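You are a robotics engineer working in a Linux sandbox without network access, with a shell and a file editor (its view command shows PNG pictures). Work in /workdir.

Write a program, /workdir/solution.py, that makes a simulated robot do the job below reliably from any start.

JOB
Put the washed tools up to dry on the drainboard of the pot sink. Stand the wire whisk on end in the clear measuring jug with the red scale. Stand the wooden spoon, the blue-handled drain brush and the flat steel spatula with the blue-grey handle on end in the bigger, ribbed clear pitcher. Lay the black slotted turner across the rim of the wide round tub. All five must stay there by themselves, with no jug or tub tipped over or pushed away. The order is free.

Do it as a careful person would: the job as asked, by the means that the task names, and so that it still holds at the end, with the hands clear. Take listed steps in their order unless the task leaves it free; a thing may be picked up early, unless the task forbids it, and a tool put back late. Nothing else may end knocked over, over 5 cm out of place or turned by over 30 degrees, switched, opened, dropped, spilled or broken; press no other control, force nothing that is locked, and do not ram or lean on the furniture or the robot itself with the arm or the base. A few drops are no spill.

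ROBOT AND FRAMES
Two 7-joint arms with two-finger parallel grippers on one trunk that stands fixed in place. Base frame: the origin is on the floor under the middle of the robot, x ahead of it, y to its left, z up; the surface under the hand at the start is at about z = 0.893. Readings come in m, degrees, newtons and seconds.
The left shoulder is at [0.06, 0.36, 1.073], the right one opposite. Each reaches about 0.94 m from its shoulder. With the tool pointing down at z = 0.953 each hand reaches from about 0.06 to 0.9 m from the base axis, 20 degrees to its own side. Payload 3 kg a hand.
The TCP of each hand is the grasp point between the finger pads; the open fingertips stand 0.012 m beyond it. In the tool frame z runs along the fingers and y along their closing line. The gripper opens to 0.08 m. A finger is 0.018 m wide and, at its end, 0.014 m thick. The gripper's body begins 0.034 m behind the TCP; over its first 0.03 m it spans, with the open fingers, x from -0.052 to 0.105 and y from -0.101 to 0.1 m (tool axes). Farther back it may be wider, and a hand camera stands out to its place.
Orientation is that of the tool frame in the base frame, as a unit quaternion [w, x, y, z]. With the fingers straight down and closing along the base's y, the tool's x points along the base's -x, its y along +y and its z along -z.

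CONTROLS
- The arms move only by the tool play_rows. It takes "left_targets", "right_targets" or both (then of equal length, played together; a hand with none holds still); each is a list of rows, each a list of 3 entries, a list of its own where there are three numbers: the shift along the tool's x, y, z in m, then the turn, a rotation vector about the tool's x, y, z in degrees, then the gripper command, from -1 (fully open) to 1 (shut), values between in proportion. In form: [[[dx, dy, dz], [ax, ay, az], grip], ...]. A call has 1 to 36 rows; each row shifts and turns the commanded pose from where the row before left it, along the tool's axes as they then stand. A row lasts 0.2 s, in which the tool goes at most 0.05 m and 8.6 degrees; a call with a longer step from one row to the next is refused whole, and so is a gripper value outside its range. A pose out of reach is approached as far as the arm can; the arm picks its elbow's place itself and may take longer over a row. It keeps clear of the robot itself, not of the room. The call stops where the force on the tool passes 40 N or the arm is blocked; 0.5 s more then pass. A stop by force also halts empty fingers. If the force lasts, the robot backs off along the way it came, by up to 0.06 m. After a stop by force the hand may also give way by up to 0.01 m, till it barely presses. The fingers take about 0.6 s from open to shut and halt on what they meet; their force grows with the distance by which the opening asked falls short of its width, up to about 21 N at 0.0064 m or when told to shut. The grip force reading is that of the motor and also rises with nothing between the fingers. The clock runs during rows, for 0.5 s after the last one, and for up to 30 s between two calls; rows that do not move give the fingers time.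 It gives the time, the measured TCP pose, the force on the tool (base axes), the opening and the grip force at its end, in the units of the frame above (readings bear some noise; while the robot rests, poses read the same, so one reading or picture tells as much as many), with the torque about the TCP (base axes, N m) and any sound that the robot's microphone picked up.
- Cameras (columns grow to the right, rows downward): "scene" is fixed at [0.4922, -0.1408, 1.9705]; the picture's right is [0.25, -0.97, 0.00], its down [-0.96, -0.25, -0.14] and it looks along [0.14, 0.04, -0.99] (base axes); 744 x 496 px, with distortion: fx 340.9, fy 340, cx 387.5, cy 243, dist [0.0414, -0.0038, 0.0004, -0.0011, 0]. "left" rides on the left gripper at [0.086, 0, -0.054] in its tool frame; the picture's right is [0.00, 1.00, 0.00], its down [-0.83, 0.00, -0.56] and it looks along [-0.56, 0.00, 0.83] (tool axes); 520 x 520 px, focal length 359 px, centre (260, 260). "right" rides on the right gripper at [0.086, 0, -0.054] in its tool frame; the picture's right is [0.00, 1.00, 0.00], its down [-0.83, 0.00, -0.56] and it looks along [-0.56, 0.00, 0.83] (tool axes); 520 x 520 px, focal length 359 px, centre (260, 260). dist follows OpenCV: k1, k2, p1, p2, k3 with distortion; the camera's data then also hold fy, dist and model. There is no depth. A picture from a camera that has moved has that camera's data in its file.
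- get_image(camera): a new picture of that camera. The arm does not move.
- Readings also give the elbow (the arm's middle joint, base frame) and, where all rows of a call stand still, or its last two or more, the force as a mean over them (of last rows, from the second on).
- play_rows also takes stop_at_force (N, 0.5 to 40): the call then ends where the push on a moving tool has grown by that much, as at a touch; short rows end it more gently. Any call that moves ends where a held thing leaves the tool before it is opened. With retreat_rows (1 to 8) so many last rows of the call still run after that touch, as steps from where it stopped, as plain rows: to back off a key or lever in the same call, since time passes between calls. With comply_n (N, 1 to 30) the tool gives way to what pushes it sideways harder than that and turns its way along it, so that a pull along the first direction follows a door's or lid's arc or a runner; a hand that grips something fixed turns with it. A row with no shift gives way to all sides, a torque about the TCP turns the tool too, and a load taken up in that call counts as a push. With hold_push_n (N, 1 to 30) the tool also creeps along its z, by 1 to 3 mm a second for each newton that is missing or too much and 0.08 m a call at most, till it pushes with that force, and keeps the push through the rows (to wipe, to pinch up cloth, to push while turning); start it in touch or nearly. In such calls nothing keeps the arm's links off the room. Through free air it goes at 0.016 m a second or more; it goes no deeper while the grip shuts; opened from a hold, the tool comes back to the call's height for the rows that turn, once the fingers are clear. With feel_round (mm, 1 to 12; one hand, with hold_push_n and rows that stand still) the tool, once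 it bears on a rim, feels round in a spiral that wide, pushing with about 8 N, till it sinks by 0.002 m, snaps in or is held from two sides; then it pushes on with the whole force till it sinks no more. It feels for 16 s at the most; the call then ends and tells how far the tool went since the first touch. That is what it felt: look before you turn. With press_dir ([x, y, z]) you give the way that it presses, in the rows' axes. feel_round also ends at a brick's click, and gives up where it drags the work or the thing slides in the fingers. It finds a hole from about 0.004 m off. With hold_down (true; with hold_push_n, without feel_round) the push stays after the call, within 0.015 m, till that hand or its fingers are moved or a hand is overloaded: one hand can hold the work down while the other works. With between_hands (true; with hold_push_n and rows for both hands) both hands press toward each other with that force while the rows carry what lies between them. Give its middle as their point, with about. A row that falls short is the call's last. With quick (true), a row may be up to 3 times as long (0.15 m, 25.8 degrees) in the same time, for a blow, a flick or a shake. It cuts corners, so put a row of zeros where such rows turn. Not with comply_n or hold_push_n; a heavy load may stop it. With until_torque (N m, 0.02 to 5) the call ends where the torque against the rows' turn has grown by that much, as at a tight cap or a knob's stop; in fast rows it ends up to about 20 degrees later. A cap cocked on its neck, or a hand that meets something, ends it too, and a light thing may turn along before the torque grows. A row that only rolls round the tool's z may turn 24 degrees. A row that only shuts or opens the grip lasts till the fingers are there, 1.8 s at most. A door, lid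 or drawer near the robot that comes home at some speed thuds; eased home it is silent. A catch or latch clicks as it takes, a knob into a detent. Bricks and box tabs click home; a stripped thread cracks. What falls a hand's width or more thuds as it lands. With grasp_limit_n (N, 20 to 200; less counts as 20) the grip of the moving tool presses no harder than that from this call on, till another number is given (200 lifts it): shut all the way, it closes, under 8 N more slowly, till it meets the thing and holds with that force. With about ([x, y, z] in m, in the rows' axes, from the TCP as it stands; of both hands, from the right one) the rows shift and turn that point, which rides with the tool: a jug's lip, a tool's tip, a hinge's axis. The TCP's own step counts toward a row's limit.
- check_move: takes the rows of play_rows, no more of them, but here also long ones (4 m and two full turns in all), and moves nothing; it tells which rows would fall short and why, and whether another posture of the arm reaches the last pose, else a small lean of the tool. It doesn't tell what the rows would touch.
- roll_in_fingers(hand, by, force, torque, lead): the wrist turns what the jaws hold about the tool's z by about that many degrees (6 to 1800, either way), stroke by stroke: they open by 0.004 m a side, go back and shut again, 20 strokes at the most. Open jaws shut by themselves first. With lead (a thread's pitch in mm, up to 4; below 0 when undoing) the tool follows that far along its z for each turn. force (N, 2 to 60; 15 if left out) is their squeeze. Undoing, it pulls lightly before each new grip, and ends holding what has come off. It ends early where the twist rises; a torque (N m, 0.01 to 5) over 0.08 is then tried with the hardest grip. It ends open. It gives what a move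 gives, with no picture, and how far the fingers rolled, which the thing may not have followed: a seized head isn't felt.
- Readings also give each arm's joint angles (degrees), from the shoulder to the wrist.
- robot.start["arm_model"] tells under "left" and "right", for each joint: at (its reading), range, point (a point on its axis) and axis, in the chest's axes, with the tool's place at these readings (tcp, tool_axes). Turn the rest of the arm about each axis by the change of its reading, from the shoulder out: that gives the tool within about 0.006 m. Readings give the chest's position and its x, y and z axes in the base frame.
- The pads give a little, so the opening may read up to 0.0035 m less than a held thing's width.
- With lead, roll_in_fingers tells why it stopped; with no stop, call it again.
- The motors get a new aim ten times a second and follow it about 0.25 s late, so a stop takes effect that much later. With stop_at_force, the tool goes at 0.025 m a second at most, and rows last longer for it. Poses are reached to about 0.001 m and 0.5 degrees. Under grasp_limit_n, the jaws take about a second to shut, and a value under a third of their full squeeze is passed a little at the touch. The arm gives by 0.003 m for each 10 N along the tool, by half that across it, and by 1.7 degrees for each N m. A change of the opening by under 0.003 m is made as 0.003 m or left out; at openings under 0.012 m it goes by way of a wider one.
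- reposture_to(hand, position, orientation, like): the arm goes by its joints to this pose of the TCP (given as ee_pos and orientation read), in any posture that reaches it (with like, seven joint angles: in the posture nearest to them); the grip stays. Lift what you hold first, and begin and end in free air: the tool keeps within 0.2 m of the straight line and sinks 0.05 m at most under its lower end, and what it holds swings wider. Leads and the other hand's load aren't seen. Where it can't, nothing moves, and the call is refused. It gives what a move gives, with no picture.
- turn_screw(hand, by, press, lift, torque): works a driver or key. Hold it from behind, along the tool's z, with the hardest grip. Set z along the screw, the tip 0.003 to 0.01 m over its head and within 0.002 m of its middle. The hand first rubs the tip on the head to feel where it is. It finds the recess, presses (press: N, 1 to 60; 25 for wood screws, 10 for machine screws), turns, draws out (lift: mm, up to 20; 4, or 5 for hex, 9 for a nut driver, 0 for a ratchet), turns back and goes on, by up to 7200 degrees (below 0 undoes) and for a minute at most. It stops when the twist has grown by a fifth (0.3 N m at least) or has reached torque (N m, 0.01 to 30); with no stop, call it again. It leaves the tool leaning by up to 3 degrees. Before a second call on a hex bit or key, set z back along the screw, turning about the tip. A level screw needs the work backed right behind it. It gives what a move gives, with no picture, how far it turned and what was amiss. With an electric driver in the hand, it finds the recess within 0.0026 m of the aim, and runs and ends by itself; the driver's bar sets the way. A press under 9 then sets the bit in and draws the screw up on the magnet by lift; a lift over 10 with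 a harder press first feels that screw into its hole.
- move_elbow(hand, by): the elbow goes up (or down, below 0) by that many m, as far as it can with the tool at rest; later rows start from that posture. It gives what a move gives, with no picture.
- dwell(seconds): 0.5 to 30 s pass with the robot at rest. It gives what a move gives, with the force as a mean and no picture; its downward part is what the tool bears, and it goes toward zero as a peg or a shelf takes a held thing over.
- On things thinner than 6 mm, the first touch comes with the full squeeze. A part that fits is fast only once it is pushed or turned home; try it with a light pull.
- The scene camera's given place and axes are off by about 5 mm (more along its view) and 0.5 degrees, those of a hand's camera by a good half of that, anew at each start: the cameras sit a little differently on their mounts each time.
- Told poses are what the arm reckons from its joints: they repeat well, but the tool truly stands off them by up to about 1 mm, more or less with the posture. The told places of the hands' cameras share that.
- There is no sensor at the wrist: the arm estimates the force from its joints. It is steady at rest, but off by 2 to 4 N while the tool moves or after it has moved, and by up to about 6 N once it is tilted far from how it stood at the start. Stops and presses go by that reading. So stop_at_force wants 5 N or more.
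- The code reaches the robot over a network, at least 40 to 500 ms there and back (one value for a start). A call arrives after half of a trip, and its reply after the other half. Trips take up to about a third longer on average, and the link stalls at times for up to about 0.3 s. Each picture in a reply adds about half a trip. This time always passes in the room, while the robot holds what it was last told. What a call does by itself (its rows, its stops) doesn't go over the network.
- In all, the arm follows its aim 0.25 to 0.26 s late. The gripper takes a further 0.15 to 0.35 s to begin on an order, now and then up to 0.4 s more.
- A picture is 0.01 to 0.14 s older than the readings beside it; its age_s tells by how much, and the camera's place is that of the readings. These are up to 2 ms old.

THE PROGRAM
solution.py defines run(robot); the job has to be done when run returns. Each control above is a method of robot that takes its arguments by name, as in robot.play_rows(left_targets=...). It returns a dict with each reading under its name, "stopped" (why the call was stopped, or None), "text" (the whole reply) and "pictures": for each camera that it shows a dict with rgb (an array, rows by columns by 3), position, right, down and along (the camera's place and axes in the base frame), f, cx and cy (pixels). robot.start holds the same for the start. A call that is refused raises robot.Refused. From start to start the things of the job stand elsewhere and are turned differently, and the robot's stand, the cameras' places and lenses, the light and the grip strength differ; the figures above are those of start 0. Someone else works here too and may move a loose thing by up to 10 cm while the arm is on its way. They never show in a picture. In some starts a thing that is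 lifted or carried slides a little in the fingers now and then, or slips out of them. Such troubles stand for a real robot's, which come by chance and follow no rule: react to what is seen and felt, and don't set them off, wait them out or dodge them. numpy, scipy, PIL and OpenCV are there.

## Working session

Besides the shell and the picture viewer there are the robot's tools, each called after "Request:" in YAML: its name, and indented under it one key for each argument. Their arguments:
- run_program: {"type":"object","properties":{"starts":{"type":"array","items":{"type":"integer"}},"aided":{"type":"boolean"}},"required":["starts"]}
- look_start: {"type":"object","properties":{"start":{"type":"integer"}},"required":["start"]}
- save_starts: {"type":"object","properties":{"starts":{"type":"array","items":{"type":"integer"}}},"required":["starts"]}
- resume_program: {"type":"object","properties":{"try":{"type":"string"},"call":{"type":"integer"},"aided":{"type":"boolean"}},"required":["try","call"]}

Start 0 reads:
clock: 0.0
left_ee_pos: [0.5534, 0.1253, 1.1987]
left_orientation: [0.0, 0.0, 1.0, 0.0]
left_force: [0.0, 0.0, 0.0]
left_torque: [0.0, 0.0, 0.0]
left_opening: 0.0799
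left_gripper_force: 0.1
left_joint angles: [19.7, -3.0, 5.6, 103.3, 0.3, 79.8, 25.2]
left_elbow: [0.119, 0.3299, 1.3929]
right_ee_pos: [0.5868, -0.3304, 1.2479]
right_orientation: [0.001, 0.001, 1.0, 0.0]
right_force: [0.0, 0.0, 0.0]
right_torque: [0.0, 0.0, 0.0]
right_opening: 0.0799
right_gripper_force: 0.0
right_joint angles: [2.2, -5.6, 1.0, 99.1, 0.1, 86.5, 3.2]
right_elbow: [0.1111, -0.3569, 1.3959]
chest position: [-0.0, 0.0001, 1.0731]
chest axes: [[1.0, -0.0002, 0.0], [0.0002, 1.0, 0.0], [0.0, 0.0, 1.0]]
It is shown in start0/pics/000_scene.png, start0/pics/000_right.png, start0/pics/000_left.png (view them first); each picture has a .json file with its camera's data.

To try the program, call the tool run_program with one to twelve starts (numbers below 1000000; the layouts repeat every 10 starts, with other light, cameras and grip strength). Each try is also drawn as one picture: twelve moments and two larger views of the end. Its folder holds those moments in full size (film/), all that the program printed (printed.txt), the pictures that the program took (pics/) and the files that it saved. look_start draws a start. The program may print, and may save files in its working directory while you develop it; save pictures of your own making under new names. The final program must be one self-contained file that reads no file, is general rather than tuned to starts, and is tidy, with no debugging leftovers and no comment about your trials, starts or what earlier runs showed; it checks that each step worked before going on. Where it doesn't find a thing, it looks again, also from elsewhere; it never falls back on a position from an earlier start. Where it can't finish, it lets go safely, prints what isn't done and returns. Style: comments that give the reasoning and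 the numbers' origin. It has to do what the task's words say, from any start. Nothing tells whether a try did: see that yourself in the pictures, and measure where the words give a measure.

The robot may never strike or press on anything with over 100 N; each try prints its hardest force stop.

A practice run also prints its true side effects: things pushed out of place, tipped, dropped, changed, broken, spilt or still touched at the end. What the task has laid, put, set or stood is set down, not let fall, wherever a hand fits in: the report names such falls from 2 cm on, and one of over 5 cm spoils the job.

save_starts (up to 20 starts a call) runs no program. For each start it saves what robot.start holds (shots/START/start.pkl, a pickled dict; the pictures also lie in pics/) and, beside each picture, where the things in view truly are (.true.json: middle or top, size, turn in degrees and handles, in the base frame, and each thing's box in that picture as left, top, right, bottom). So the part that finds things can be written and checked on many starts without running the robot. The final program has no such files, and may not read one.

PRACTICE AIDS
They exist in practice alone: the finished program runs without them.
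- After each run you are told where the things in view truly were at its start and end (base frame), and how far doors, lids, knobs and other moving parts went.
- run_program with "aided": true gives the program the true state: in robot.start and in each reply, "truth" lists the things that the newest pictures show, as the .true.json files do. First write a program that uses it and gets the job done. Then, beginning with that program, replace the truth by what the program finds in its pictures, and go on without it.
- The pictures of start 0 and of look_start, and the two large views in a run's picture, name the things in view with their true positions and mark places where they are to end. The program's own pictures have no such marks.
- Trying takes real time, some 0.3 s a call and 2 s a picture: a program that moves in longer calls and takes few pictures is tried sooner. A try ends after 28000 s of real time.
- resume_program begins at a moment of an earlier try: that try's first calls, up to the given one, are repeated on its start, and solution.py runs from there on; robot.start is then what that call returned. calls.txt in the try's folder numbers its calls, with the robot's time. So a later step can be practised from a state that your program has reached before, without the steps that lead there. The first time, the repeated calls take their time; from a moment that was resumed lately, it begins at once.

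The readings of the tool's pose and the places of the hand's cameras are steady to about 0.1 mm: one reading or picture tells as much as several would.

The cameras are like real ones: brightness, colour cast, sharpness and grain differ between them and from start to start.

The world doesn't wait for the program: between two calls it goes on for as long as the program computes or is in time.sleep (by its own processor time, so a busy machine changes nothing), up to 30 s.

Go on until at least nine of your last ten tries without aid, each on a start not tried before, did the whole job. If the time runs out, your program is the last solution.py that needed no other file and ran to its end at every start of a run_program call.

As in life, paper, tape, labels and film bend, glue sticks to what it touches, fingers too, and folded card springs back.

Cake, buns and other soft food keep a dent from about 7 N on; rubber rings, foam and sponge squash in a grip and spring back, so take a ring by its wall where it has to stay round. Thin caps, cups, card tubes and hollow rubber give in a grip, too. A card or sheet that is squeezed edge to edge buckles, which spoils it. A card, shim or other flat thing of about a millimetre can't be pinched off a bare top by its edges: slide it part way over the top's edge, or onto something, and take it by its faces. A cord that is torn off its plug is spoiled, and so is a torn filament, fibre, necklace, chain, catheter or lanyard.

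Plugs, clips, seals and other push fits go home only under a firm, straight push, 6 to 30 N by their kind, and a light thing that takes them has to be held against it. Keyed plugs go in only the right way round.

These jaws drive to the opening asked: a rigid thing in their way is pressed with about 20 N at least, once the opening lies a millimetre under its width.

```bash
cd /workdir; ls -laR . | head -50; cat start0/pics/*.json; python3 -V; nproc; free -g
```

```text
.:
total 16
drwxr-xr-x  4 agent agent 4096 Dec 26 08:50 .
drwxr-xr-x 22 root  root  4096 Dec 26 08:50 ..
drwxr-xr-x  2 agent agent 4096 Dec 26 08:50 pics
drwxr-xr-x  3 agent agent 4096 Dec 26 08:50 start0

./pics:
total 8
drwxr-xr-x 2 agent agent 4096 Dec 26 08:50 .
drwxr-xr-x 4 agent agent 4096 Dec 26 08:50 ..

./start0:
total 12
drwxr-xr-x 3 agent agent 4096 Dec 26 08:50 .
drwxr-xr-x 4 agent agent 4096 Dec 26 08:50 ..
drwxr-xr-x 2 agent agent 4096 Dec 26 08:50 pics

./start0/pics:
total 1328
drwxr-xr-x 2 agent agent   4096 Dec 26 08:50 .
drwxr-xr-x 3 agent agent   4096 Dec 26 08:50 ..
-rw-r--r-- 1 agent agent    196 Jan  1  1970 000_left.json
-rw-r--r-- 1 agent agent 393886 Jan  1  1970 000_left.png
-rw-r--r-- 1 agent agent    195 Jan  1  1970 000_right.json
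-rw-r--r-- 1 agent agent 353162 Jan  1  1970 000_right.png
-rw-r--r-- 1 agent agent    277 Jan  1  1970 000_scene.json
-rw-r--r-- 1 agent agent 582155 Jan  1  1970 000_scene.png
{"position": [0.4677, 0.1251, 1.2535], "right": [-0.0006, 1.0, 0.0017], "down": [0.8274, -0.0005, 0.5615], "along": [0.5615, 0.0018, -0.8274], "f": 359.4, "cx": 260.0, "cy": 260.0, "age_s": 0.026}{"position": [0.5007, -0.3297, 1.3023], "right": [0.0005, 1.0, 0.0015], "down": [0.8268, -0.0013, 0.5625], "along": [0.5625, 0.001, -0.8268], "f": 359.4, "cx": 260.0, "cy": 260.0, "age_s": 0.023}{"position": [0.4922, -0.1408, 1.9705], "right": [0.2502, -0.9682, 0.0], "down": [-0.9582, -0.2476, -0.1432], "along": [0.1386, 0.0358, -0.9897], "f": 340.9, "cx": 387.5, "cy": 243.0, "fy": 340.0, "dist": [0.0414, -0.0038, 0.0004, -0.0011, 0], "model": "radial", "age_s": 0.07}Python 3.13.15
2
               total        used        free      shared  buff/cache   available
Mem:               3           0           3           0           0           3
Swap:              0           0           0
```

View /workdir/start0/pics/000_scene.png

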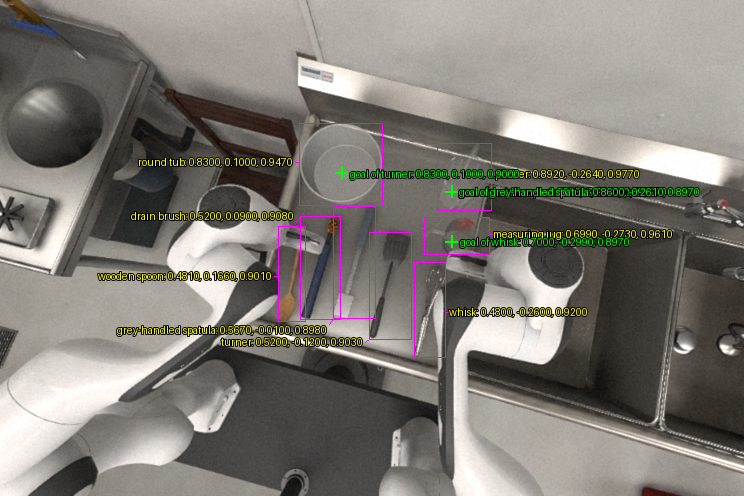

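View /workdir/start0/pics/000_right.png

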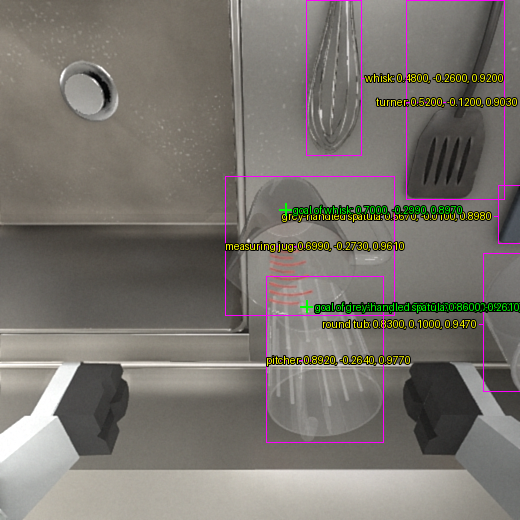

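View /workdir/start0/pics/000_left.png

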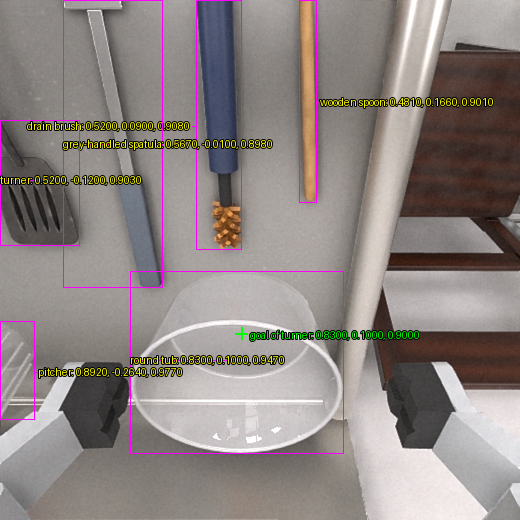

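Request:
save_starts:
  starts: [0,1,2,3,4,5,6,7,8,9,10,11,12,13,14,15,16,17,18,19]

```text
shots/0: start.pkl, pics/000_scene.true.json, pics/000_right.true.json, pics/000_left.true.json
shots/1: start.pkl, pics/000_scene.true.json, pics/000_right.true.json, pics/000_left.true.json
shots/2: start.pkl, pics/000_scene.true.json, pics/000_right.true.json, pics/000_left.true.json
shots/3: start.pkl, pics/000_scene.true.json, pics/000_right.true.json, pics/000_left.true.json
shots/4: start.pkl, pics/000_scene.true.json, pics/000_right.true.json, pics/000_left.true.json
shots/5: start.pkl, pics/000_scene.true.json, pics/000_right.true.json, pics/000_left.true.json
shots/6: start.pkl, pics/000_scene.true.json, pics/000_right.true.json, pics/000_left.true.json
shots/7: start.pkl, pics/000_scene.true.json, pics/000_right.true.json, pics/000_left.true.json
shots/8: start.pkl, pics/000_scene.true.json, pics/000_right.true.json, pics/000_left.true.json
shots/9: start.pkl, pics/000_scene.true.json, pics/000_right.true.json, pics/000_left.true.json
shots/10: start.pkl, pics/000_scene.true.json, pics/000_right.true.json, pics/000_left.true.json
shots/11: start.pkl, pics/000_scene.true.json, pics/000_right.true.json, pics/000_left.true.json
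shots/12: start.pkl, pics/000_scene.true.json, pics/000_right.true.json, pics/000_left.true.json
shots/13: start.pkl, pics/000_scene.true.json, pics/000_right.true.json, pics/000_left.true.json
shots/14: start.pkl, pics/000_scene.true.json, pics/000_right.true.json, pics/000_left.true.json
shots/15: start.pkl, pics/000_scene.true.json, pics/000_right.true.json, pics/000_left.true.json
shots/16: start.pkl, pics/000_scene.true.json, pics/000_right.true.json, pics/000_left.true.json
shots/17: start.pkl, pics/000_scene.true.json, pics/000_right.true.json, pics/000_left.true.json
shots/18: start.pkl, pics/000_scene.true.json, pics/000_right.true.json, pics/000_left.true.json
shots/19: start.pkl, pics/000_scene.true.json, pics/000_right.true.json, pics/000_left.true.json
```

```bash
cd /workdir; ls -R shots/0; cat shots/0/pics/000_scene.true.json; python3 -c "
import pickle
d=pickle.load(open('shots/0/start.pkl','rb'))
for k,v in d.items():
    if k=='pictures':
        for c,p in v.items(): print(c,{a:(b if a!='rgb' else b.shape) for a,b in p.items()})
    else: print(k,repr(v))
"; pip list 2>/dev/null
```

```text
shots/0:
pics
start.pkl

shots/0/pics:
000_left.json
000_left.png
000_left.true.json
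000_right.json
000_right.png
000_right.true.json
000_scene.json
000_scene.png
000_scene.true.json
{"time_s": 0.0, "things": [{"name": "whisk", "centre": [0.48, -0.26, 0.92], "size": [0.289, 0.056, 0.053], "yaw": 0.0, "tilt": 0, "foot_top_z": [0.893, 0.946], "handles": [[0.4, -0.262, 0.907]], "box": [414, 262, 445, 357]}, {"name": "measure sink", "top": [0.7, -0.299, 0.897], "size": [0.059, 0.059], "yaw": 93.0}, {"name": "wooden spoon", "centre": [0.481, 0.166, 0.901], "size": [0.299, 0.048, 0.016], "yaw": -174.0, "tilt": 0, "foot_top_z": [0.893, 0.909], "handles": [[0.54, 0.172, 0.899]], "box": [278, 226, 305, 321]}, {"name": "pitcher sink", "top": [0.86, -0.261, 0.897], "size": [0.08, 0.08], "yaw": -6.0}, {"name": "drain brush", "centre": [0.52, 0.09, 0.908], "size": [0.03, 0.32, 0.03], "yaw": -90.0, "tilt": 0, "foot_top_z": [0.893, 0.923], "box": [300, 216, 340, 319]}, {"name": "grey-handled spatula", "centre": [0.567, -0.01, 0.898], "size": [0.012, 0.048, 0.355], "yaw": 0.0, "tilt": 89, "foot_top_z": [0.89, 0.907], "handles": [[0.69, -0.01, 0.9]], "box": [333, 206, 375, 318]}, {"name": "turner", "centre": [0.52, -0.12, 0.903], "size": [0.327, 0.077, 0.019], "yaw": 0.0, "tilt": 0, "foot_top_z": [0.893, 0.912], "handles": [[0.415, -0.12, 0.902]], "box": [369, 232, 411, 339]}, {"name": "round tub", "centre": [0.83, 0.1, 0.947], "size": [0.236, 0.23, 0.108], "yaw": -90.0, "tilt": 0, "foot_top_z": [0.893, 1.001], "box": [299, 123, 382, 205]}, {"name": "measuring jug", "centre": [0.699, -0.273, 0.961], "size": [0.163, 0.112, 0.135], "yaw": 93.0, "tilt": 0, "foot_top_z": [0.893, 1.028], "box": [424, 217, 489, 254]}, {"name": "pitcher", "centre": [0.892, -0.264, 0.977], "size": [0.192, 0.128, 0.167], "yaw": -6.0, "tilt": 0, "foot_top_z": [0.893, 1.06], "box": [437, 143, 491,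 210]}]}stopped None
text 'clock: 0.0\nleft_ee_pos: [0.5534, 0.1253, 1.1987]\nleft_orientation: [0.0, 0.0, 1.0, 0.0]\nleft_force: [0.0, 0.0, 0.0]\nleft_torque: [0.0, 0.0, 0.0]\nleft_opening: 0.0799\nleft_gripper_force: 0.1\nleft_joint angles: [19.7, -3.0, 5.6, 103.3, 0.3, 79.8, 25.2]\nleft_elbow: [0.119, 0.3299, 1.3929]\nright_ee_pos: [0.5868, -0.3304, 1.2479]\nright_orientation: [0.001, 0.001, 1.0, 0.0]\nright_force: [0.0, 0.0, 0.0]\nright_torque: [0.0, 0.0, 0.0]\nright_opening: 0.0799\nright_gripper_force: 0.0\nright_joint angles: [2.2, -5.6, 1.0, 99.1, 0.1, 86.5, 3.2]\nright_elbow: [0.1111, -0.3569, 1.3959]\nchest position: [-0.0, 0.0001, 1.0731]\nchest axes: [[1.0, -0.0002, 0.0], [0.0002, 1.0, 0.0], [0.0, 0.0, 1.0]]'
clock 0.0
left_ee_pos [0.5534, 0.1253, 1.1987]
left_orientation [0.0, 0.0, 1.0, 0.0]
left_force [0.0, 0.0, 0.0]
left_torque [0.0, 0.0, 0.0]
left_opening 0.0799
left_gripper_force 0.1
left_joint angles [19.7, -3.0, 5.6, 103.3, 0.3, 79.8, 25.2]
left_elbow [0.119, 0.3299, 1.3929]
right_ee_pos [0.5868, -0.3304, 1.2479]
right_orientation [0.001, 0.001, 1.0, 0.0]
right_force [0.0, 0.0, 0.0]
right_torque [0.0, 0.0, 0.0]
right_opening 0.0799
right_gripper_force 0.0
right_joint angles [2.2, -5.6, 1.0, 99.1, 0.1, 86.5, 3.2]
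right_elbow [0.1111, -0.3569, 1.3959]
chest position [-0.0, 0.0001, 1.0731]
chest axes [[1.0, -0.0002, 0.0], [0.0002, 1.0, 0.0], [0.0, 0.0, 1.0]]
scene {'position': array([ 0.4922, -0.1408,  1.9705]), 'right': array([ 0.2502, -0.9682,  0.    ]), 'down': array([-0.9582, -0.2476, -0.1432]), 'along': array([ 0.1386,  0.0358, -0.9897]), 'f': 340.9, 'cx': 387.5, 'cy': 243.0, 'fy': 340.0, 'dist': array([ 0.0414, -0.0038,  0.0004, -0.0011,  0.    ]), 'model': 'radial', 'age_s': 0.07, 'rgb': (496, 744, 3)}
right {'position': array([ 0.5007, -0.3297,  1.3023]), 'right': array([5.0e-04, 1.0e+00, 1.5e-03]), 'down': array([ 0.8268, -0.0013,  0.5625]), 'along': array([ 0.5625,  0.001 , -0.8268]), 'f': 359.4, 'cx': 260.0, 'cy': 260.0, 'age_s': 0.023, 'rgb': (520, 520, 3)}
left {'position': array([0.4677, 0.1251, 1.2535]), 'right': array([-6.0e-04,  1.0e+00,  1.7e-03]), 'down': array([ 8.274e-01, -5.000e-04,  5.615e-01]), 'along': array([ 0.5615,  0.0018, -0.8274]), 'f': 359.4, 'cx': 260.0, 'cy': 260.0, 'age_s': 0.026, 'rgb': (520, 520, 3)}
arm_model {'left': {'at': [19.68, -3.05, 5.59, 103.28, 0.3, 79.75, 25.19], 'range': [[-164.0, 164.0], [-99.0, 99.0], [-164.0, 164.0], [6.0, 174.0], [-164.0, 164.0], [-33.0, 179.0], [-209.0, 119.0]], 'point': [[0.06, 0.36, 0.0], [0.06, 0.36, 0.0], [0.0442, 0.3657, 0.3156], [0.1187, 0.3305, 0.3199], [0.4737, 0.1629, 0.3328], [0.4737, 0.1629, 0.3328], [0.5533, 0.1255, 0.2258]], 'axis': [[0.0, 0.0, -1.0], [0.3367, 0.9416, 0.0], [0.0501, -0.0179, -0.9986], [0.4266, 0.9044, 0.0052], [-0.8904, 0.419, 0.178], [0.4258, 0.9048, 0.0001], [0.0, -0.0001, 1.0]], 'slides': [False, False, False, False, False, False, False], 'tcp': [0.5533, 0.1255, 0.1258], 'tool_axes': [[-1.0, 0.0002, 0.0], [0.0002, 1.0, 0.0001], [0.0, 0.0001, -1.0]]}, 'right': {'at': [2.16, -5.61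, 0.99, 99.05, 0.1, 86.51, 3.23], 'range': [[-164.0, 164.0], [-99.0, 99.0], [-164.0, 164.0], [6.0, 174.0], [-164.0, 164.0], [-33.0, 179.0], [-209.0, 119.0]], 'point': [[0.06, -0.36, 0.0], [0.06, -0.36, 0.0], [0.0291, -0.3612, 0.3145], [0.1111, -0.3566, 0.3226], [0.4988, -0.3352, 0.3819], [0.4988, -0.3352, 0.3819], [0.5867, -0.3304, 0.275]], 'axis': [[0.0, 0.0, 1.0], [-0.0377, 0.9993, 0.0], [-0.0977, -0.0037, 0.9952], [-0.055, 0.9985, -0.0017], [0.9967, 0.0548, -0.06], [-0.0548, 0.9985, 0.0], [0.0009, 0.0001, -1.0]], 'slides': [False, False, False, False, False, False, False], 'tcp': [0.5868, -0.3304, 0.175], 'tool_axes': [[-1.0, 0.0015, -0.0009], [0.0015, 1.0, 0.0001], [0.0009, 0.0001, -1.0]]}}
```

```bash
cd /workdir; python3 -c "
import json,pickle
for s in range(20):
    d=pickle.load(open(f'shots/{s}/start.pkl','rb'))
    print('---',s,d['left_ee_pos'],d['right_ee_pos'],d['chest position'],d['chest axes'][0], d['pictures']['scene']['position'], d['pictures']['scene']['along'], d['pictures']['scene']['f'],d['pictures']['left']['f'],d['pictures']['right']['f'])
    t=json.load(open(f'shots/{s}/pics/000_scene.true.json'))
    if s<12:
      for o in t['things']:
        print('  ',o['name'],o.get('centre',o.get('top')),o['size'],o['yaw'],o.get('tilt'),o.get('foot_top_z'),o.get('handles'))
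"; python3 -c "
import numpy,scipy,cv2,PIL;print(numpy.__version__,scipy.__version__,cv2.__version__,PIL.__version__)
import importlib
for m in ['matplotlib','sklearn','skimage','torch','mujoco','numba']:
    try: importlib.import_module(m); print(m,'ok')
    except Exception as e: print(m,'no')
"; which gcc g++ cc
python3 -c "
from PIL import Image
for k in range(3):
    W=Image.new('RGB',(744*2,496*2))
    for i in range(4):
        s=k*4+i
        W.paste(Image.open(f'/workdir/shots/{s}/pics/000_scene.png'),(744*(i%2),496*(i//2)))
    W.save(f'/tmp/m{k}.png')
"
```

```text
--- 0 [0.5534, 0.1253, 1.1987] [0.5868, -0.3304, 1.2479] [-0.0, 0.0001, 1.0731] [1.0, -0.0002, 0.0] [ 0.4922 -0.1408  1.9705] [ 0.1386  0.0358 -0.9897] 340.9 359.4 359.4
   whisk [0.48, -0.26, 0.92] [0.289, 0.056, 0.053] 0.0 0 [0.893, 0.946] [[0.4, -0.262, 0.907]]
   measure sink [0.7, -0.299, 0.897] [0.059, 0.059] 93.0 None None None
   wooden spoon [0.481, 0.166, 0.901] [0.299, 0.048, 0.016] -174.0 0 [0.893, 0.909] [[0.54, 0.172, 0.899]]
   pitcher sink [0.86, -0.261, 0.897] [0.08, 0.08] -6.0 None None None
   drain brush [0.52, 0.09, 0.908] [0.03, 0.32, 0.03] -90.0 0 [0.893, 0.923] None
   grey-handled spatula [0.567, -0.01, 0.898] [0.012, 0.048, 0.355] 0.0 89 [0.89, 0.907] [[0.69, -0.01, 0.9]]
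   turner [0.52, -0.12, 0.903] [0.327, 0.077, 0.019] 0.0 0 [0.893, 0.912] [[0.415, -0.12, 0.902]]
   round tub [0.83, 0.1, 0.947] [0.236, 0.23, 0.108] -90.0 0 [0.893, 1.001] None
   measuring jug [0.699, -0.273, 0.961] [0.163, 0.112, 0.135] 93.0 0 [0.893, 1.028] None
   pitcher [0.892, -0.264, 0.977] [0.192, 0.128, 0.167] -6.0 0 [0.893, 1.06] None
--- 1 [0.5494, 0.2363, 1.1548] [0.5229, -0.2056, 1.188] [-0.0001, -0.0001, 1.0731] [1.0, -0.0002, 0.0] [ 0.3551 -0.0604  1.9239] [ 0.1235  0.1041 -0.9869] 416.1 359.4 359.4
   whisk [0.393, -0.14, 0.92] [0.289, 0.056, 0.053] 173.0 0 [0.893, 0.946] [[0.473, -0.148, 0.907]]
   measure sink [0.65, -0.15, 0.897] [0.059, 0.059] 0.0 None None None
   wooden spoon [0.378, 0.279, 0.901] [0.299, 0.048, 0.016] 5.0 0 [0.893, 0.909] [[0.319, 0.274, 0.899]]
   pitcher sink [0.77, -0.01, 0.897] [0.08, 0.08] -90.0 None None None
   drain brush [0.42, 0.19, 0.908] [0.03, 0.32, 0.03] -90.0 0 [0.893, 0.923] None
   grey-handled spatula [0.467, 0.09, 0.898] [0.012, 0.048, 0.355] 0.0 89 [0.89, 0.907] [[0.59, 0.09, 0.9]]
   turner [0.42, -0.02, 0.903] [0.327, 0.077, 0.019] 0.0 0 [0.893, 0.912] [[0.315, -0.02, 0.902]]
   round tub [0.73, 0.2, 0.947] [0.236, 0.23, 0.108] -90.0 0 [0.893, 1.001] None
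   measuring jug [0.676, -0.15, 0.961] [0.163, 0.112, 0.135] 0.0 0 [0.893, 1.028] None
   pitcher [0.77, -0.042, 0.977] [0.192, 0.128, 0.167] -90.0 0 [0.893, 1.06] None
--- 2 [0.6136, 0.1795, 1.1583] [0.507, -0.321, 1.1559] [-0.0, -0.0, 1.073] [1.0, -0.0002, 0.0] [ 0.4556 -0.287   1.8884] [ 0.1992  0.3123 -0.9289] 603.7 359.4 359.4
   whisk [0.519, -0.242, 0.92] [0.289, 0.056, 0.053] 3.0 0 [0.893, 0.946] [[0.439, -0.248, 0.907]]
   measure sink [0.75, -0.25, 0.897] [0.059, 0.059] 0.0 None None None
   wooden spoon [0.52, 0.18, 0.901] [0.299, 0.048, 0.016] 0.0 0 [0.893, 0.909] [[0.461, 0.18, 0.899]]
   pitcher sink [0.87, -0.11, 0.897] [0.08, 0.08] -90.0 None None None
   drain brush [0.52, 0.09, 0.908] [0.03, 0.32, 0.03] -90.0 0 [0.893, 0.923] None
   grey-handled spatula [0.567, -0.01, 0.898] [0.012, 0.048, 0.355] 0.0 89 [0.89, 0.907] [[0.69, -0.01, 0.9]]
   turner [0.52, -0.12, 0.903] [0.327, 0.077, 0.019] 0.0 0 [0.893, 0.912] [[0.415, -0.12, 0.902]]
   round tub [0.83, 0.1, 0.947] [0.236, 0.23, 0.108] -90.0 0 [0.893, 1.001] None
   measuring jug [0.776, -0.25, 0.961] [0.163, 0.112, 0.135] 0.0 0 [0.893, 1.028] None
   pitcher [0.87, -0.142, 0.977] [0.192, 0.128, 0.167] -90.0 0 [0.893, 1.06] None
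--- 3 [0.4572, 0.162, 1.2514] [0.4816, -0.2383, 1.1519] [0.0001, -0.0001, 1.0729] [1.0, -0.0002, 0.0] [0.5216 0.0062 1.9593] [ 0.0545 -0.0667 -0.9963] 535.8 359.4 359.4
   whisk [0.438, -0.293, 0.92] [0.289, 0.056, 0.053] 18.0 0 [0.893, 0.946] [[0.362, -0.319, 0.907]]
   measure sink [0.7, -0.25, 0.897] [0.059, 0.059] 0.0 None None None
   wooden spoon [0.438, 0.157, 0.901] [0.299, 0.048, 0.016] -2.0 0 [0.893, 0.909] [[0.379, 0.159, 0.899]]
   pitcher sink [0.82, -0.11, 0.897] [0.08, 0.08] -90.0 None None None
   drain brush [0.47, 0.09, 0.908] [0.03, 0.32, 0.03] -90.0 0 [0.893, 0.923] None
   grey-handled spatula [0.517, -0.01, 0.898] [0.012, 0.048, 0.355] 0.0 89 [0.89, 0.907] [[0.64, -0.01, 0.9]]
   turner [0.521, -0.112, 0.903] [0.327, 0.077, 0.019] 175.0 0 [0.893, 0.912] [[0.626, -0.121, 0.902]]
   round tub [0.78, 0.1, 0.947] [0.236, 0.23, 0.108] -90.0 0 [0.893, 1.001] None
   measuring jug [0.726, -0.25, 0.961] [0.163, 0.112, 0.135] 0.0 0 [0.893, 1.028] None
   pitcher [0.82, -0.142, 0.977] [0.192, 0.128, 0.167] -90.0 0 [0.893, 1.06] None
--- 4 [0.5313, 0.346, 1.1897] [0.5468, -0.1871, 1.2322] [-0.0001, 0.0, 1.0729] [1.0, -0.0002, 0.0] [0.7762 0.2471 1.9819] [-0.2069 -0.262  -0.9426] 490.3 359.4 359.4
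   whisk [0.48, -0.16, 0.92] [0.289, 0.056, 0.053] 0.0 0 [0.893, 0.946] [[0.4, -0.162, 0.907]]
   measure sink [0.75, -0.15, 0.897] [0.059, 0.059] 0.0 None None None
   wooden spoon [0.52, 0.28, 0.901] [0.299, 0.048, 0.016] 0.0 0 [0.893, 0.909] [[0.461, 0.28, 0.899]]
   pitcher sink [0.87, -0.01, 0.897] [0.08, 0.08] -90.0 None None None
   drain brush [0.517, 0.215, 0.908] [0.03, 0.32, 0.03] -88.0 0 [0.893, 0.923] None
   grey-handled spatula [0.567, 0.09, 0.898] [0.012, 0.048, 0.355] 0.0 89 [0.89, 0.907] [[0.69, 0.09, 0.9]]
   turner [0.544, -0.034, 0.903] [0.327, 0.077, 0.019] -178.0 0 [0.893, 0.912] [[0.649, -0.03, 0.902]]
   round tub [0.875, 0.2, 0.947] [0.236, 0.23, 0.108] 1.0 0 [0.893, 1.001] None
   measuring jug [0.776, -0.15, 0.961] [0.163, 0.112, 0.135] 0.0 0 [0.893, 1.028] None
   pitcher [0.87, -0.042, 0.977] [0.192, 0.128, 0.167] -90.0 0 [0.893, 1.06] None
--- 5 [0.5966, 0.2573, 1.2303] [0.4822, -0.1766, 1.1691] [0.0001, 0.0001, 1.0732] [1.0, -0.0002, 0.0] [0.671  0.2044 1.8924] [-0.1872 -0.294  -0.9373] 558.2 359.4 359.4
   whisk [0.379, -0.159, 0.92] [0.289, 0.056, 0.053] 180.0 0 [0.893, 0.946] [[0.459, -0.157, 0.907]]
   measure sink [0.65, -0.2, 0.897] [0.059, 0.059] 0.0 None None None
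   wooden spoon [0.42, 0.23, 0.901] [0.299, 0.048, 0.016] 0.0 0 [0.893, 0.909] [[0.361, 0.23, 0.899]]
   pitcher sink [0.77, -0.06, 0.897] [0.08, 0.08] -90.0 None None None
   drain brush [0.42, 0.14, 0.908] [0.03, 0.32, 0.03] -90.0 0 [0.893, 0.923] None
   grey-handled spatula [0.467, 0.04, 0.898] [0.012, 0.048, 0.355] 0.0 89 [0.89, 0.907] [[0.59, 0.04, 0.9]]
   turner [0.471, -0.048, 0.903] [0.327, 0.077, 0.019] 179.0 0 [0.893, 0.912] [[0.576, -0.051, 0.902]]
   round tub [0.73, 0.15, 0.947] [0.236, 0.23, 0.108] -90.0 0 [0.893, 1.001] None
   measuring jug [0.676, -0.2, 0.961] [0.163, 0.112, 0.135] 0.0 0 [0.893, 1.028] None
   pitcher [0.77, -0.092, 0.977] [0.192, 0.128, 0.167] -90.0 0 [0.893, 1.06] None
--- 6 [0.5167, 0.243, 1.1516] [0.5619, -0.1972, 1.2059] [0.0, 0.0, 1.073] [1.0, -0.0002, 0.0] [0.4753 0.0361 1.933 ] [ 0.0728 -0.094  -0.9929] 618.4 359.4 359.4
   whisk [0.44, -0.187, 0.92] [0.289, 0.056, 0.053] -180.0 0 [0.893, 0.946] [[0.52, -0.185, 0.907]]
   measure sink [0.7, -0.2, 0.897] [0.059, 0.059] 0.0 None None None
   wooden spoon [0.484, 0.226, 0.901] [0.299, 0.048, 0.016] -179.0 0 [0.893, 0.909] [[0.544, 0.227, 0.899]]
   pitcher sink [0.82, -0.06, 0.897] [0.08, 0.08] -90.0 None None None
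   drain brush [0.47, 0.14, 0.908] [0.03, 0.32, 0.03] -90.0 0 [0.893, 0.923] None
   grey-handled spatula [0.517, 0.04, 0.898] [0.012, 0.048, 0.355] 0.0 89 [0.89, 0.907] [[0.64, 0.04, 0.9]]
   turner [0.47, -0.07, 0.903] [0.327, 0.077, 0.019] 0.0 0 [0.893, 0.912] [[0.365, -0.07, 0.902]]
   round tub [0.78, 0.15, 0.947] [0.236, 0.23, 0.108] -90.0 0 [0.893, 1.001] None
   measuring jug [0.726, -0.2, 0.961] [0.163, 0.112, 0.135] 0.0 0 [0.893, 1.028] None
   pitcher [0.82, -0.092, 0.977] [0.192, 0.128, 0.167] -90.0 0 [0.893, 1.06] None
--- 7 [0.5483, 0.2432, 1.1741] [0.6195, -0.246, 1.166] [-0.0, 0.0, 1.0729] [1.0, -0.0002, 0.0] [0.5334 0.1351 1.9668] [-0.0322 -0.1514 -0.9879] 555.4 359.4 359.4
   whisk [0.43, -0.21, 0.92] [0.289, 0.056, 0.053] 0.0 0 [0.893, 0.946] [[0.35, -0.212, 0.907]]
   measure sink [0.7, -0.2, 0.897] [0.059, 0.059] 0.0 None None None
   wooden spoon [0.47, 0.23, 0.901] [0.299, 0.048, 0.016] 0.0 0 [0.893, 0.909] [[0.411, 0.23, 0.899]]
   pitcher sink [0.82, -0.06, 0.897] [0.08, 0.08] -90.0 None None None
   drain brush [0.47, 0.14, 0.908] [0.03, 0.32, 0.03] -90.0 0 [0.893, 0.923] None
   grey-handled spatula [0.517, 0.04, 0.898] [0.012, 0.048, 0.355] 0.0 89 [0.89, 0.907] [[0.64, 0.04, 0.9]]
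   turner [0.44, -0.063, 0.903] [0.327, 0.077, 0.019] -173.0 0 [0.893, 0.912] [[0.544, -0.05, 0.902]]
   round tub [0.78, 0.15, 0.947] [0.236, 0.23, 0.108] -90.0 0 [0.893, 1.001] None
   measuring jug [0.726, -0.2, 0.961] [0.163, 0.112, 0.135] 0.0 0 [0.893, 1.028] None
   pitcher [0.82, -0.092, 0.977] [0.192, 0.128, 0.167] -90.0 0 [0.893, 1.06] None
--- 8 [0.6188, 0.2046, 1.1734] [0.6498, -0.2094, 1.1783] [0.0, -0.0001, 1.0731] [1.0, 0.0, 0.0] [0.4056 0.1562 2.3208] [ 0.0098 -0.1279 -0.9917] 681.9 359.4 359.4
   whisk [0.373, -0.237, 0.92] [0.289, 0.056, 0.053] -4.0 0 [0.893, 0.946] [[0.293, -0.234, 0.907]]
   measure sink [0.65, -0.2, 0.897] [0.059, 0.059] 0.0 None None None
   wooden spoon [0.42, 0.23, 0.901] [0.299, 0.048, 0.016] 0.0 0 [0.893, 0.909] [[0.361, 0.23, 0.899]]
   pitcher sink [0.77, -0.06, 0.897] [0.08, 0.08] -90.0 None None None
   drain brush [0.42, 0.14, 0.908] [0.03, 0.32, 0.03] -90.0 0 [0.893, 0.923] None
   grey-handled spatula [0.467, 0.04, 0.898] [0.012, 0.048, 0.355] 0.0 89 [0.89, 0.907] [[0.59, 0.04, 0.9]]
   turner [0.444, -0.067, 0.903] [0.327, 0.077, 0.019] -8.0 0 [0.893, 0.912] [[0.34, -0.052, 0.902]]
   round tub [0.73, 0.15, 0.947] [0.236, 0.23, 0.108] -90.0 0 [0.893, 1.001] None
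   measuring jug [0.676, -0.2, 0.961] [0.163, 0.112, 0.135] 0.0 0 [0.893, 1.028] None
   pitcher [0.77, -0.092, 0.977] [0.192, 0.128, 0.167] -90.0 0 [0.893, 1.06] None
--- 9 [0.5284, 0.2409, 1.1911] [0.5602, -0.1922, 1.2471] [-0.0001, 0.0, 1.073] [1.0, -0.0002, 0.0] [0.2394 0.0615 1.9456] [ 0.2396 -0.1384 -0.961 ] 545.7 359.4 359.4
   whisk [0.38, -0.21, 0.92] [0.289, 0.056, 0.053] 0.0 0 [0.893, 0.946] [[0.3, -0.212, 0.907]]
   measure sink [0.618, -0.181, 0.897] [0.059, 0.059] -88.0 None None None
   wooden spoon [0.42, 0.23, 0.901] [0.299, 0.048, 0.016] 0.0 0 [0.893, 0.909] [[0.361, 0.23, 0.899]]
   pitcher sink [0.77, -0.06, 0.897] [0.08, 0.08] -90.0 None None None
   drain brush [0.42, 0.14, 0.908] [0.03, 0.32, 0.03] -90.0 0 [0.893, 0.923] None
   grey-handled spatula [0.467, 0.04, 0.898] [0.012, 0.048, 0.355] 0.0 89 [0.89, 0.907] [[0.59, 0.04, 0.9]]
   turner [0.42, -0.07, 0.903] [0.327, 0.077, 0.019] 0.0 0 [0.893, 0.912] [[0.315, -0.07, 0.902]]
   round tub [0.73, 0.15, 0.947] [0.236, 0.23, 0.108] -90.0 0 [0.893, 1.001] None
   measuring jug [0.619, -0.207, 0.961] [0.163, 0.112, 0.135] -88.0 0 [0.893, 1.028] None
   pitcher [0.77, -0.092, 0.977] [0.192, 0.128, 0.167] -90.0 0 [0.893, 1.06] None
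--- 10 [0.5524, 0.1524, 1.2243] [0.5059, -0.2925, 1.1883] [-0.0001, -0.0, 1.0729] [1.0, 0.0, 0.0] [0.1431 0.0064 2.2503] [ 0.3526 -0.0816 -0.9322] 681.9 359.4 359.4
   whisk [0.48, -0.26, 0.92] [0.289, 0.056, 0.053] 0.0 0 [0.893, 0.946] [[0.4, -0.262, 0.907]]
   measure sink [0.7, -0.299, 0.897] [0.059, 0.059] 93.0 None None None
   wooden spoon [0.481, 0.166, 0.901] [0.299, 0.048, 0.016] -174.0 0 [0.893, 0.909] [[0.54, 0.172, 0.899]]
   pitcher sink [0.86, -0.261, 0.897] [0.08, 0.08] -6.0 None None None
   drain brush [0.52, 0.09, 0.908] [0.03, 0.32, 0.03] -90.0 0 [0.893, 0.923] None
   grey-handled spatula [0.567, -0.01, 0.898] [0.012, 0.048, 0.355] 0.0 89 [0.89, 0.907] [[0.69, -0.01, 0.9]]
   turner [0.52, -0.12, 0.903] [0.327, 0.077, 0.019] 0.0 0 [0.893, 0.912] [[0.415, -0.12, 0.902]]
   round tub [0.83, 0.1, 0.947] [0.236, 0.23, 0.108] -90.0 0 [0.893, 1.001] None
   measuring jug [0.699, -0.273, 0.961] [0.163, 0.112, 0.135] 93.0 0 [0.893, 1.028] None
   pitcher [0.892, -0.264, 0.977] [0.192, 0.128, 0.167] -6.0 0 [0.893, 1.06] None
--- 11 [0.6053, 0.3006, 1.2281] [0.6467, -0.1683, 1.2274] [0.0001, 0.0003, 1.0728] [1.0, -0.0002, 0.0] [0.2722 0.1448 1.9131] [ 0.2048 -0.1458 -0.9679] 482.4 359.4 359.4
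   whisk [0.393, -0.14, 0.92] [0.289, 0.056, 0.053] 173.0 0 [0.893, 0.946] [[0.473, -0.148, 0.907]]
   measure sink [0.65, -0.15, 0.897] [0.059, 0.059] 0.0 None None None
   wooden spoon [0.378, 0.279, 0.901] [0.299, 0.048, 0.016] 5.0 0 [0.893, 0.909] [[0.319, 0.274, 0.899]]
   pitcher sink [0.77, -0.01, 0.897] [0.08, 0.08] -90.0 None None None
   drain brush [0.42, 0.19, 0.908] [0.03, 0.32, 0.03] -90.0 0 [0.893, 0.923] None
   grey-handled spatula [0.467, 0.09, 0.898] [0.012, 0.048, 0.355] 0.0 89 [0.89, 0.907] [[0.59, 0.09, 0.9]]
   turner [0.42, -0.02, 0.903] [0.327, 0.077, 0.019] 0.0 0 [0.893, 0.912] [[0.315, -0.02, 0.902]]
   round tub [0.73, 0.2, 0.947] [0.236, 0.23, 0.108] -90.0 0 [0.893, 1.001] None
   measuring jug [0.676, -0.15, 0.961] [0.163, 0.112, 0.135] 0.0 0 [0.893, 1.028] None
   pitcher [0.77, -0.042, 0.977] [0.192, 0.128, 0.167] -90.0 0 [0.893, 1.06] None
--- 12 [0.5855, 0.1439, 1.2194] [0.598, -0.251, 1.1536] [-0.0, 0.0002, 1.0729] [1.0, -0.0002, 0.0] [0.8318 0.0744 1.9048] [-0.2769 -0.2054 -0.9387] 477.5 359.4 359.4
--- 13 [0.5706, 0.1994, 1.1483] [0.5403, -0.3292, 1.1651] [-0.0, -0.0001, 1.073] [1.0, 0.0, 0.0] [ 0.3679 -0.0558  1.9481] [ 0.1825 -0.0689 -0.9808] 533.8 359.4 359.4
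--- 14 [0.6351, 0.2687, 1.2388] [0.4924, -0.1982, 1.2398] [-0.0001, 0.0, 1.0732] [1.0, 0.0, 0.0] [0.4729 0.015  1.9952] [ 0.0801  0.0158 -0.9967] 401.8 359.4 359.4
--- 15 [0.5673, 0.3134, 1.1725] [0.5255, -0.2505, 1.2179] [0.0001, 0.0001, 1.0729] [1.0, -0.0002, 0.0] [0.7139 0.0483 1.9093] [-0.2629 -0.0845 -0.9611] 448.6 359.4 359.4
--- 16 [0.5783, 0.251, 1.197] [0.5209, -0.1719, 1.1422] [-0.0001, 0.0, 1.073] [1.0, -0.0002, 0.0] [0.4769 0.0279 1.9332] [ 0.0543 -0.0655 -0.9964] 561.4 359.4 359.4
--- 17 [0.586, 0.299, 1.2249] [0.5743, -0.2046, 1.2399] [-0.0, 0.0001, 1.073] [1.0, 0.0, 0.0] [0.6337 0.1763 1.9662] [-0.0957 -0.2322 -0.968 ] 525.9 359.4 359.4
--- 18 [0.5615, 0.2195, 1.2384] [0.4906, -0.1907, 1.1798] [0.0, 0.0, 1.073] [1.0, -0.0002, 0.0] [0.6119 0.0893 1.9663] [-0.1484 -0.182  -0.972 ] 452.8 359.4 359.4
--- 19 [0.6252, 0.2355, 1.249] [0.5831, -0.2929, 1.2004] [0.0, -0.0, 1.0729] [1.0, 0.0, 0.0] [0.2083 0.0479 1.9219] [ 0.287  -0.133  -0.9486] 536.2 359.4 359.4
2.3.5 1.16.1 4.12.0 12.3.0
matplotlib no
sklearn no
skimage no
torch no
mujoco ok
numba nowhich: no gcc in (/usr/local/sbin:/usr/local/bin:/usr/sbin:/usr/bin:/sbin:/bin)
which: no g++ in (/usr/local/sbin:/usr/local/bin:/usr/sbin:/usr/bin:/sbin:/bin)
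which: no cc in (/usr/local/sbin:/usr/local/bin:/usr/sbin:/usr/bin:/sbin:/bin)
```

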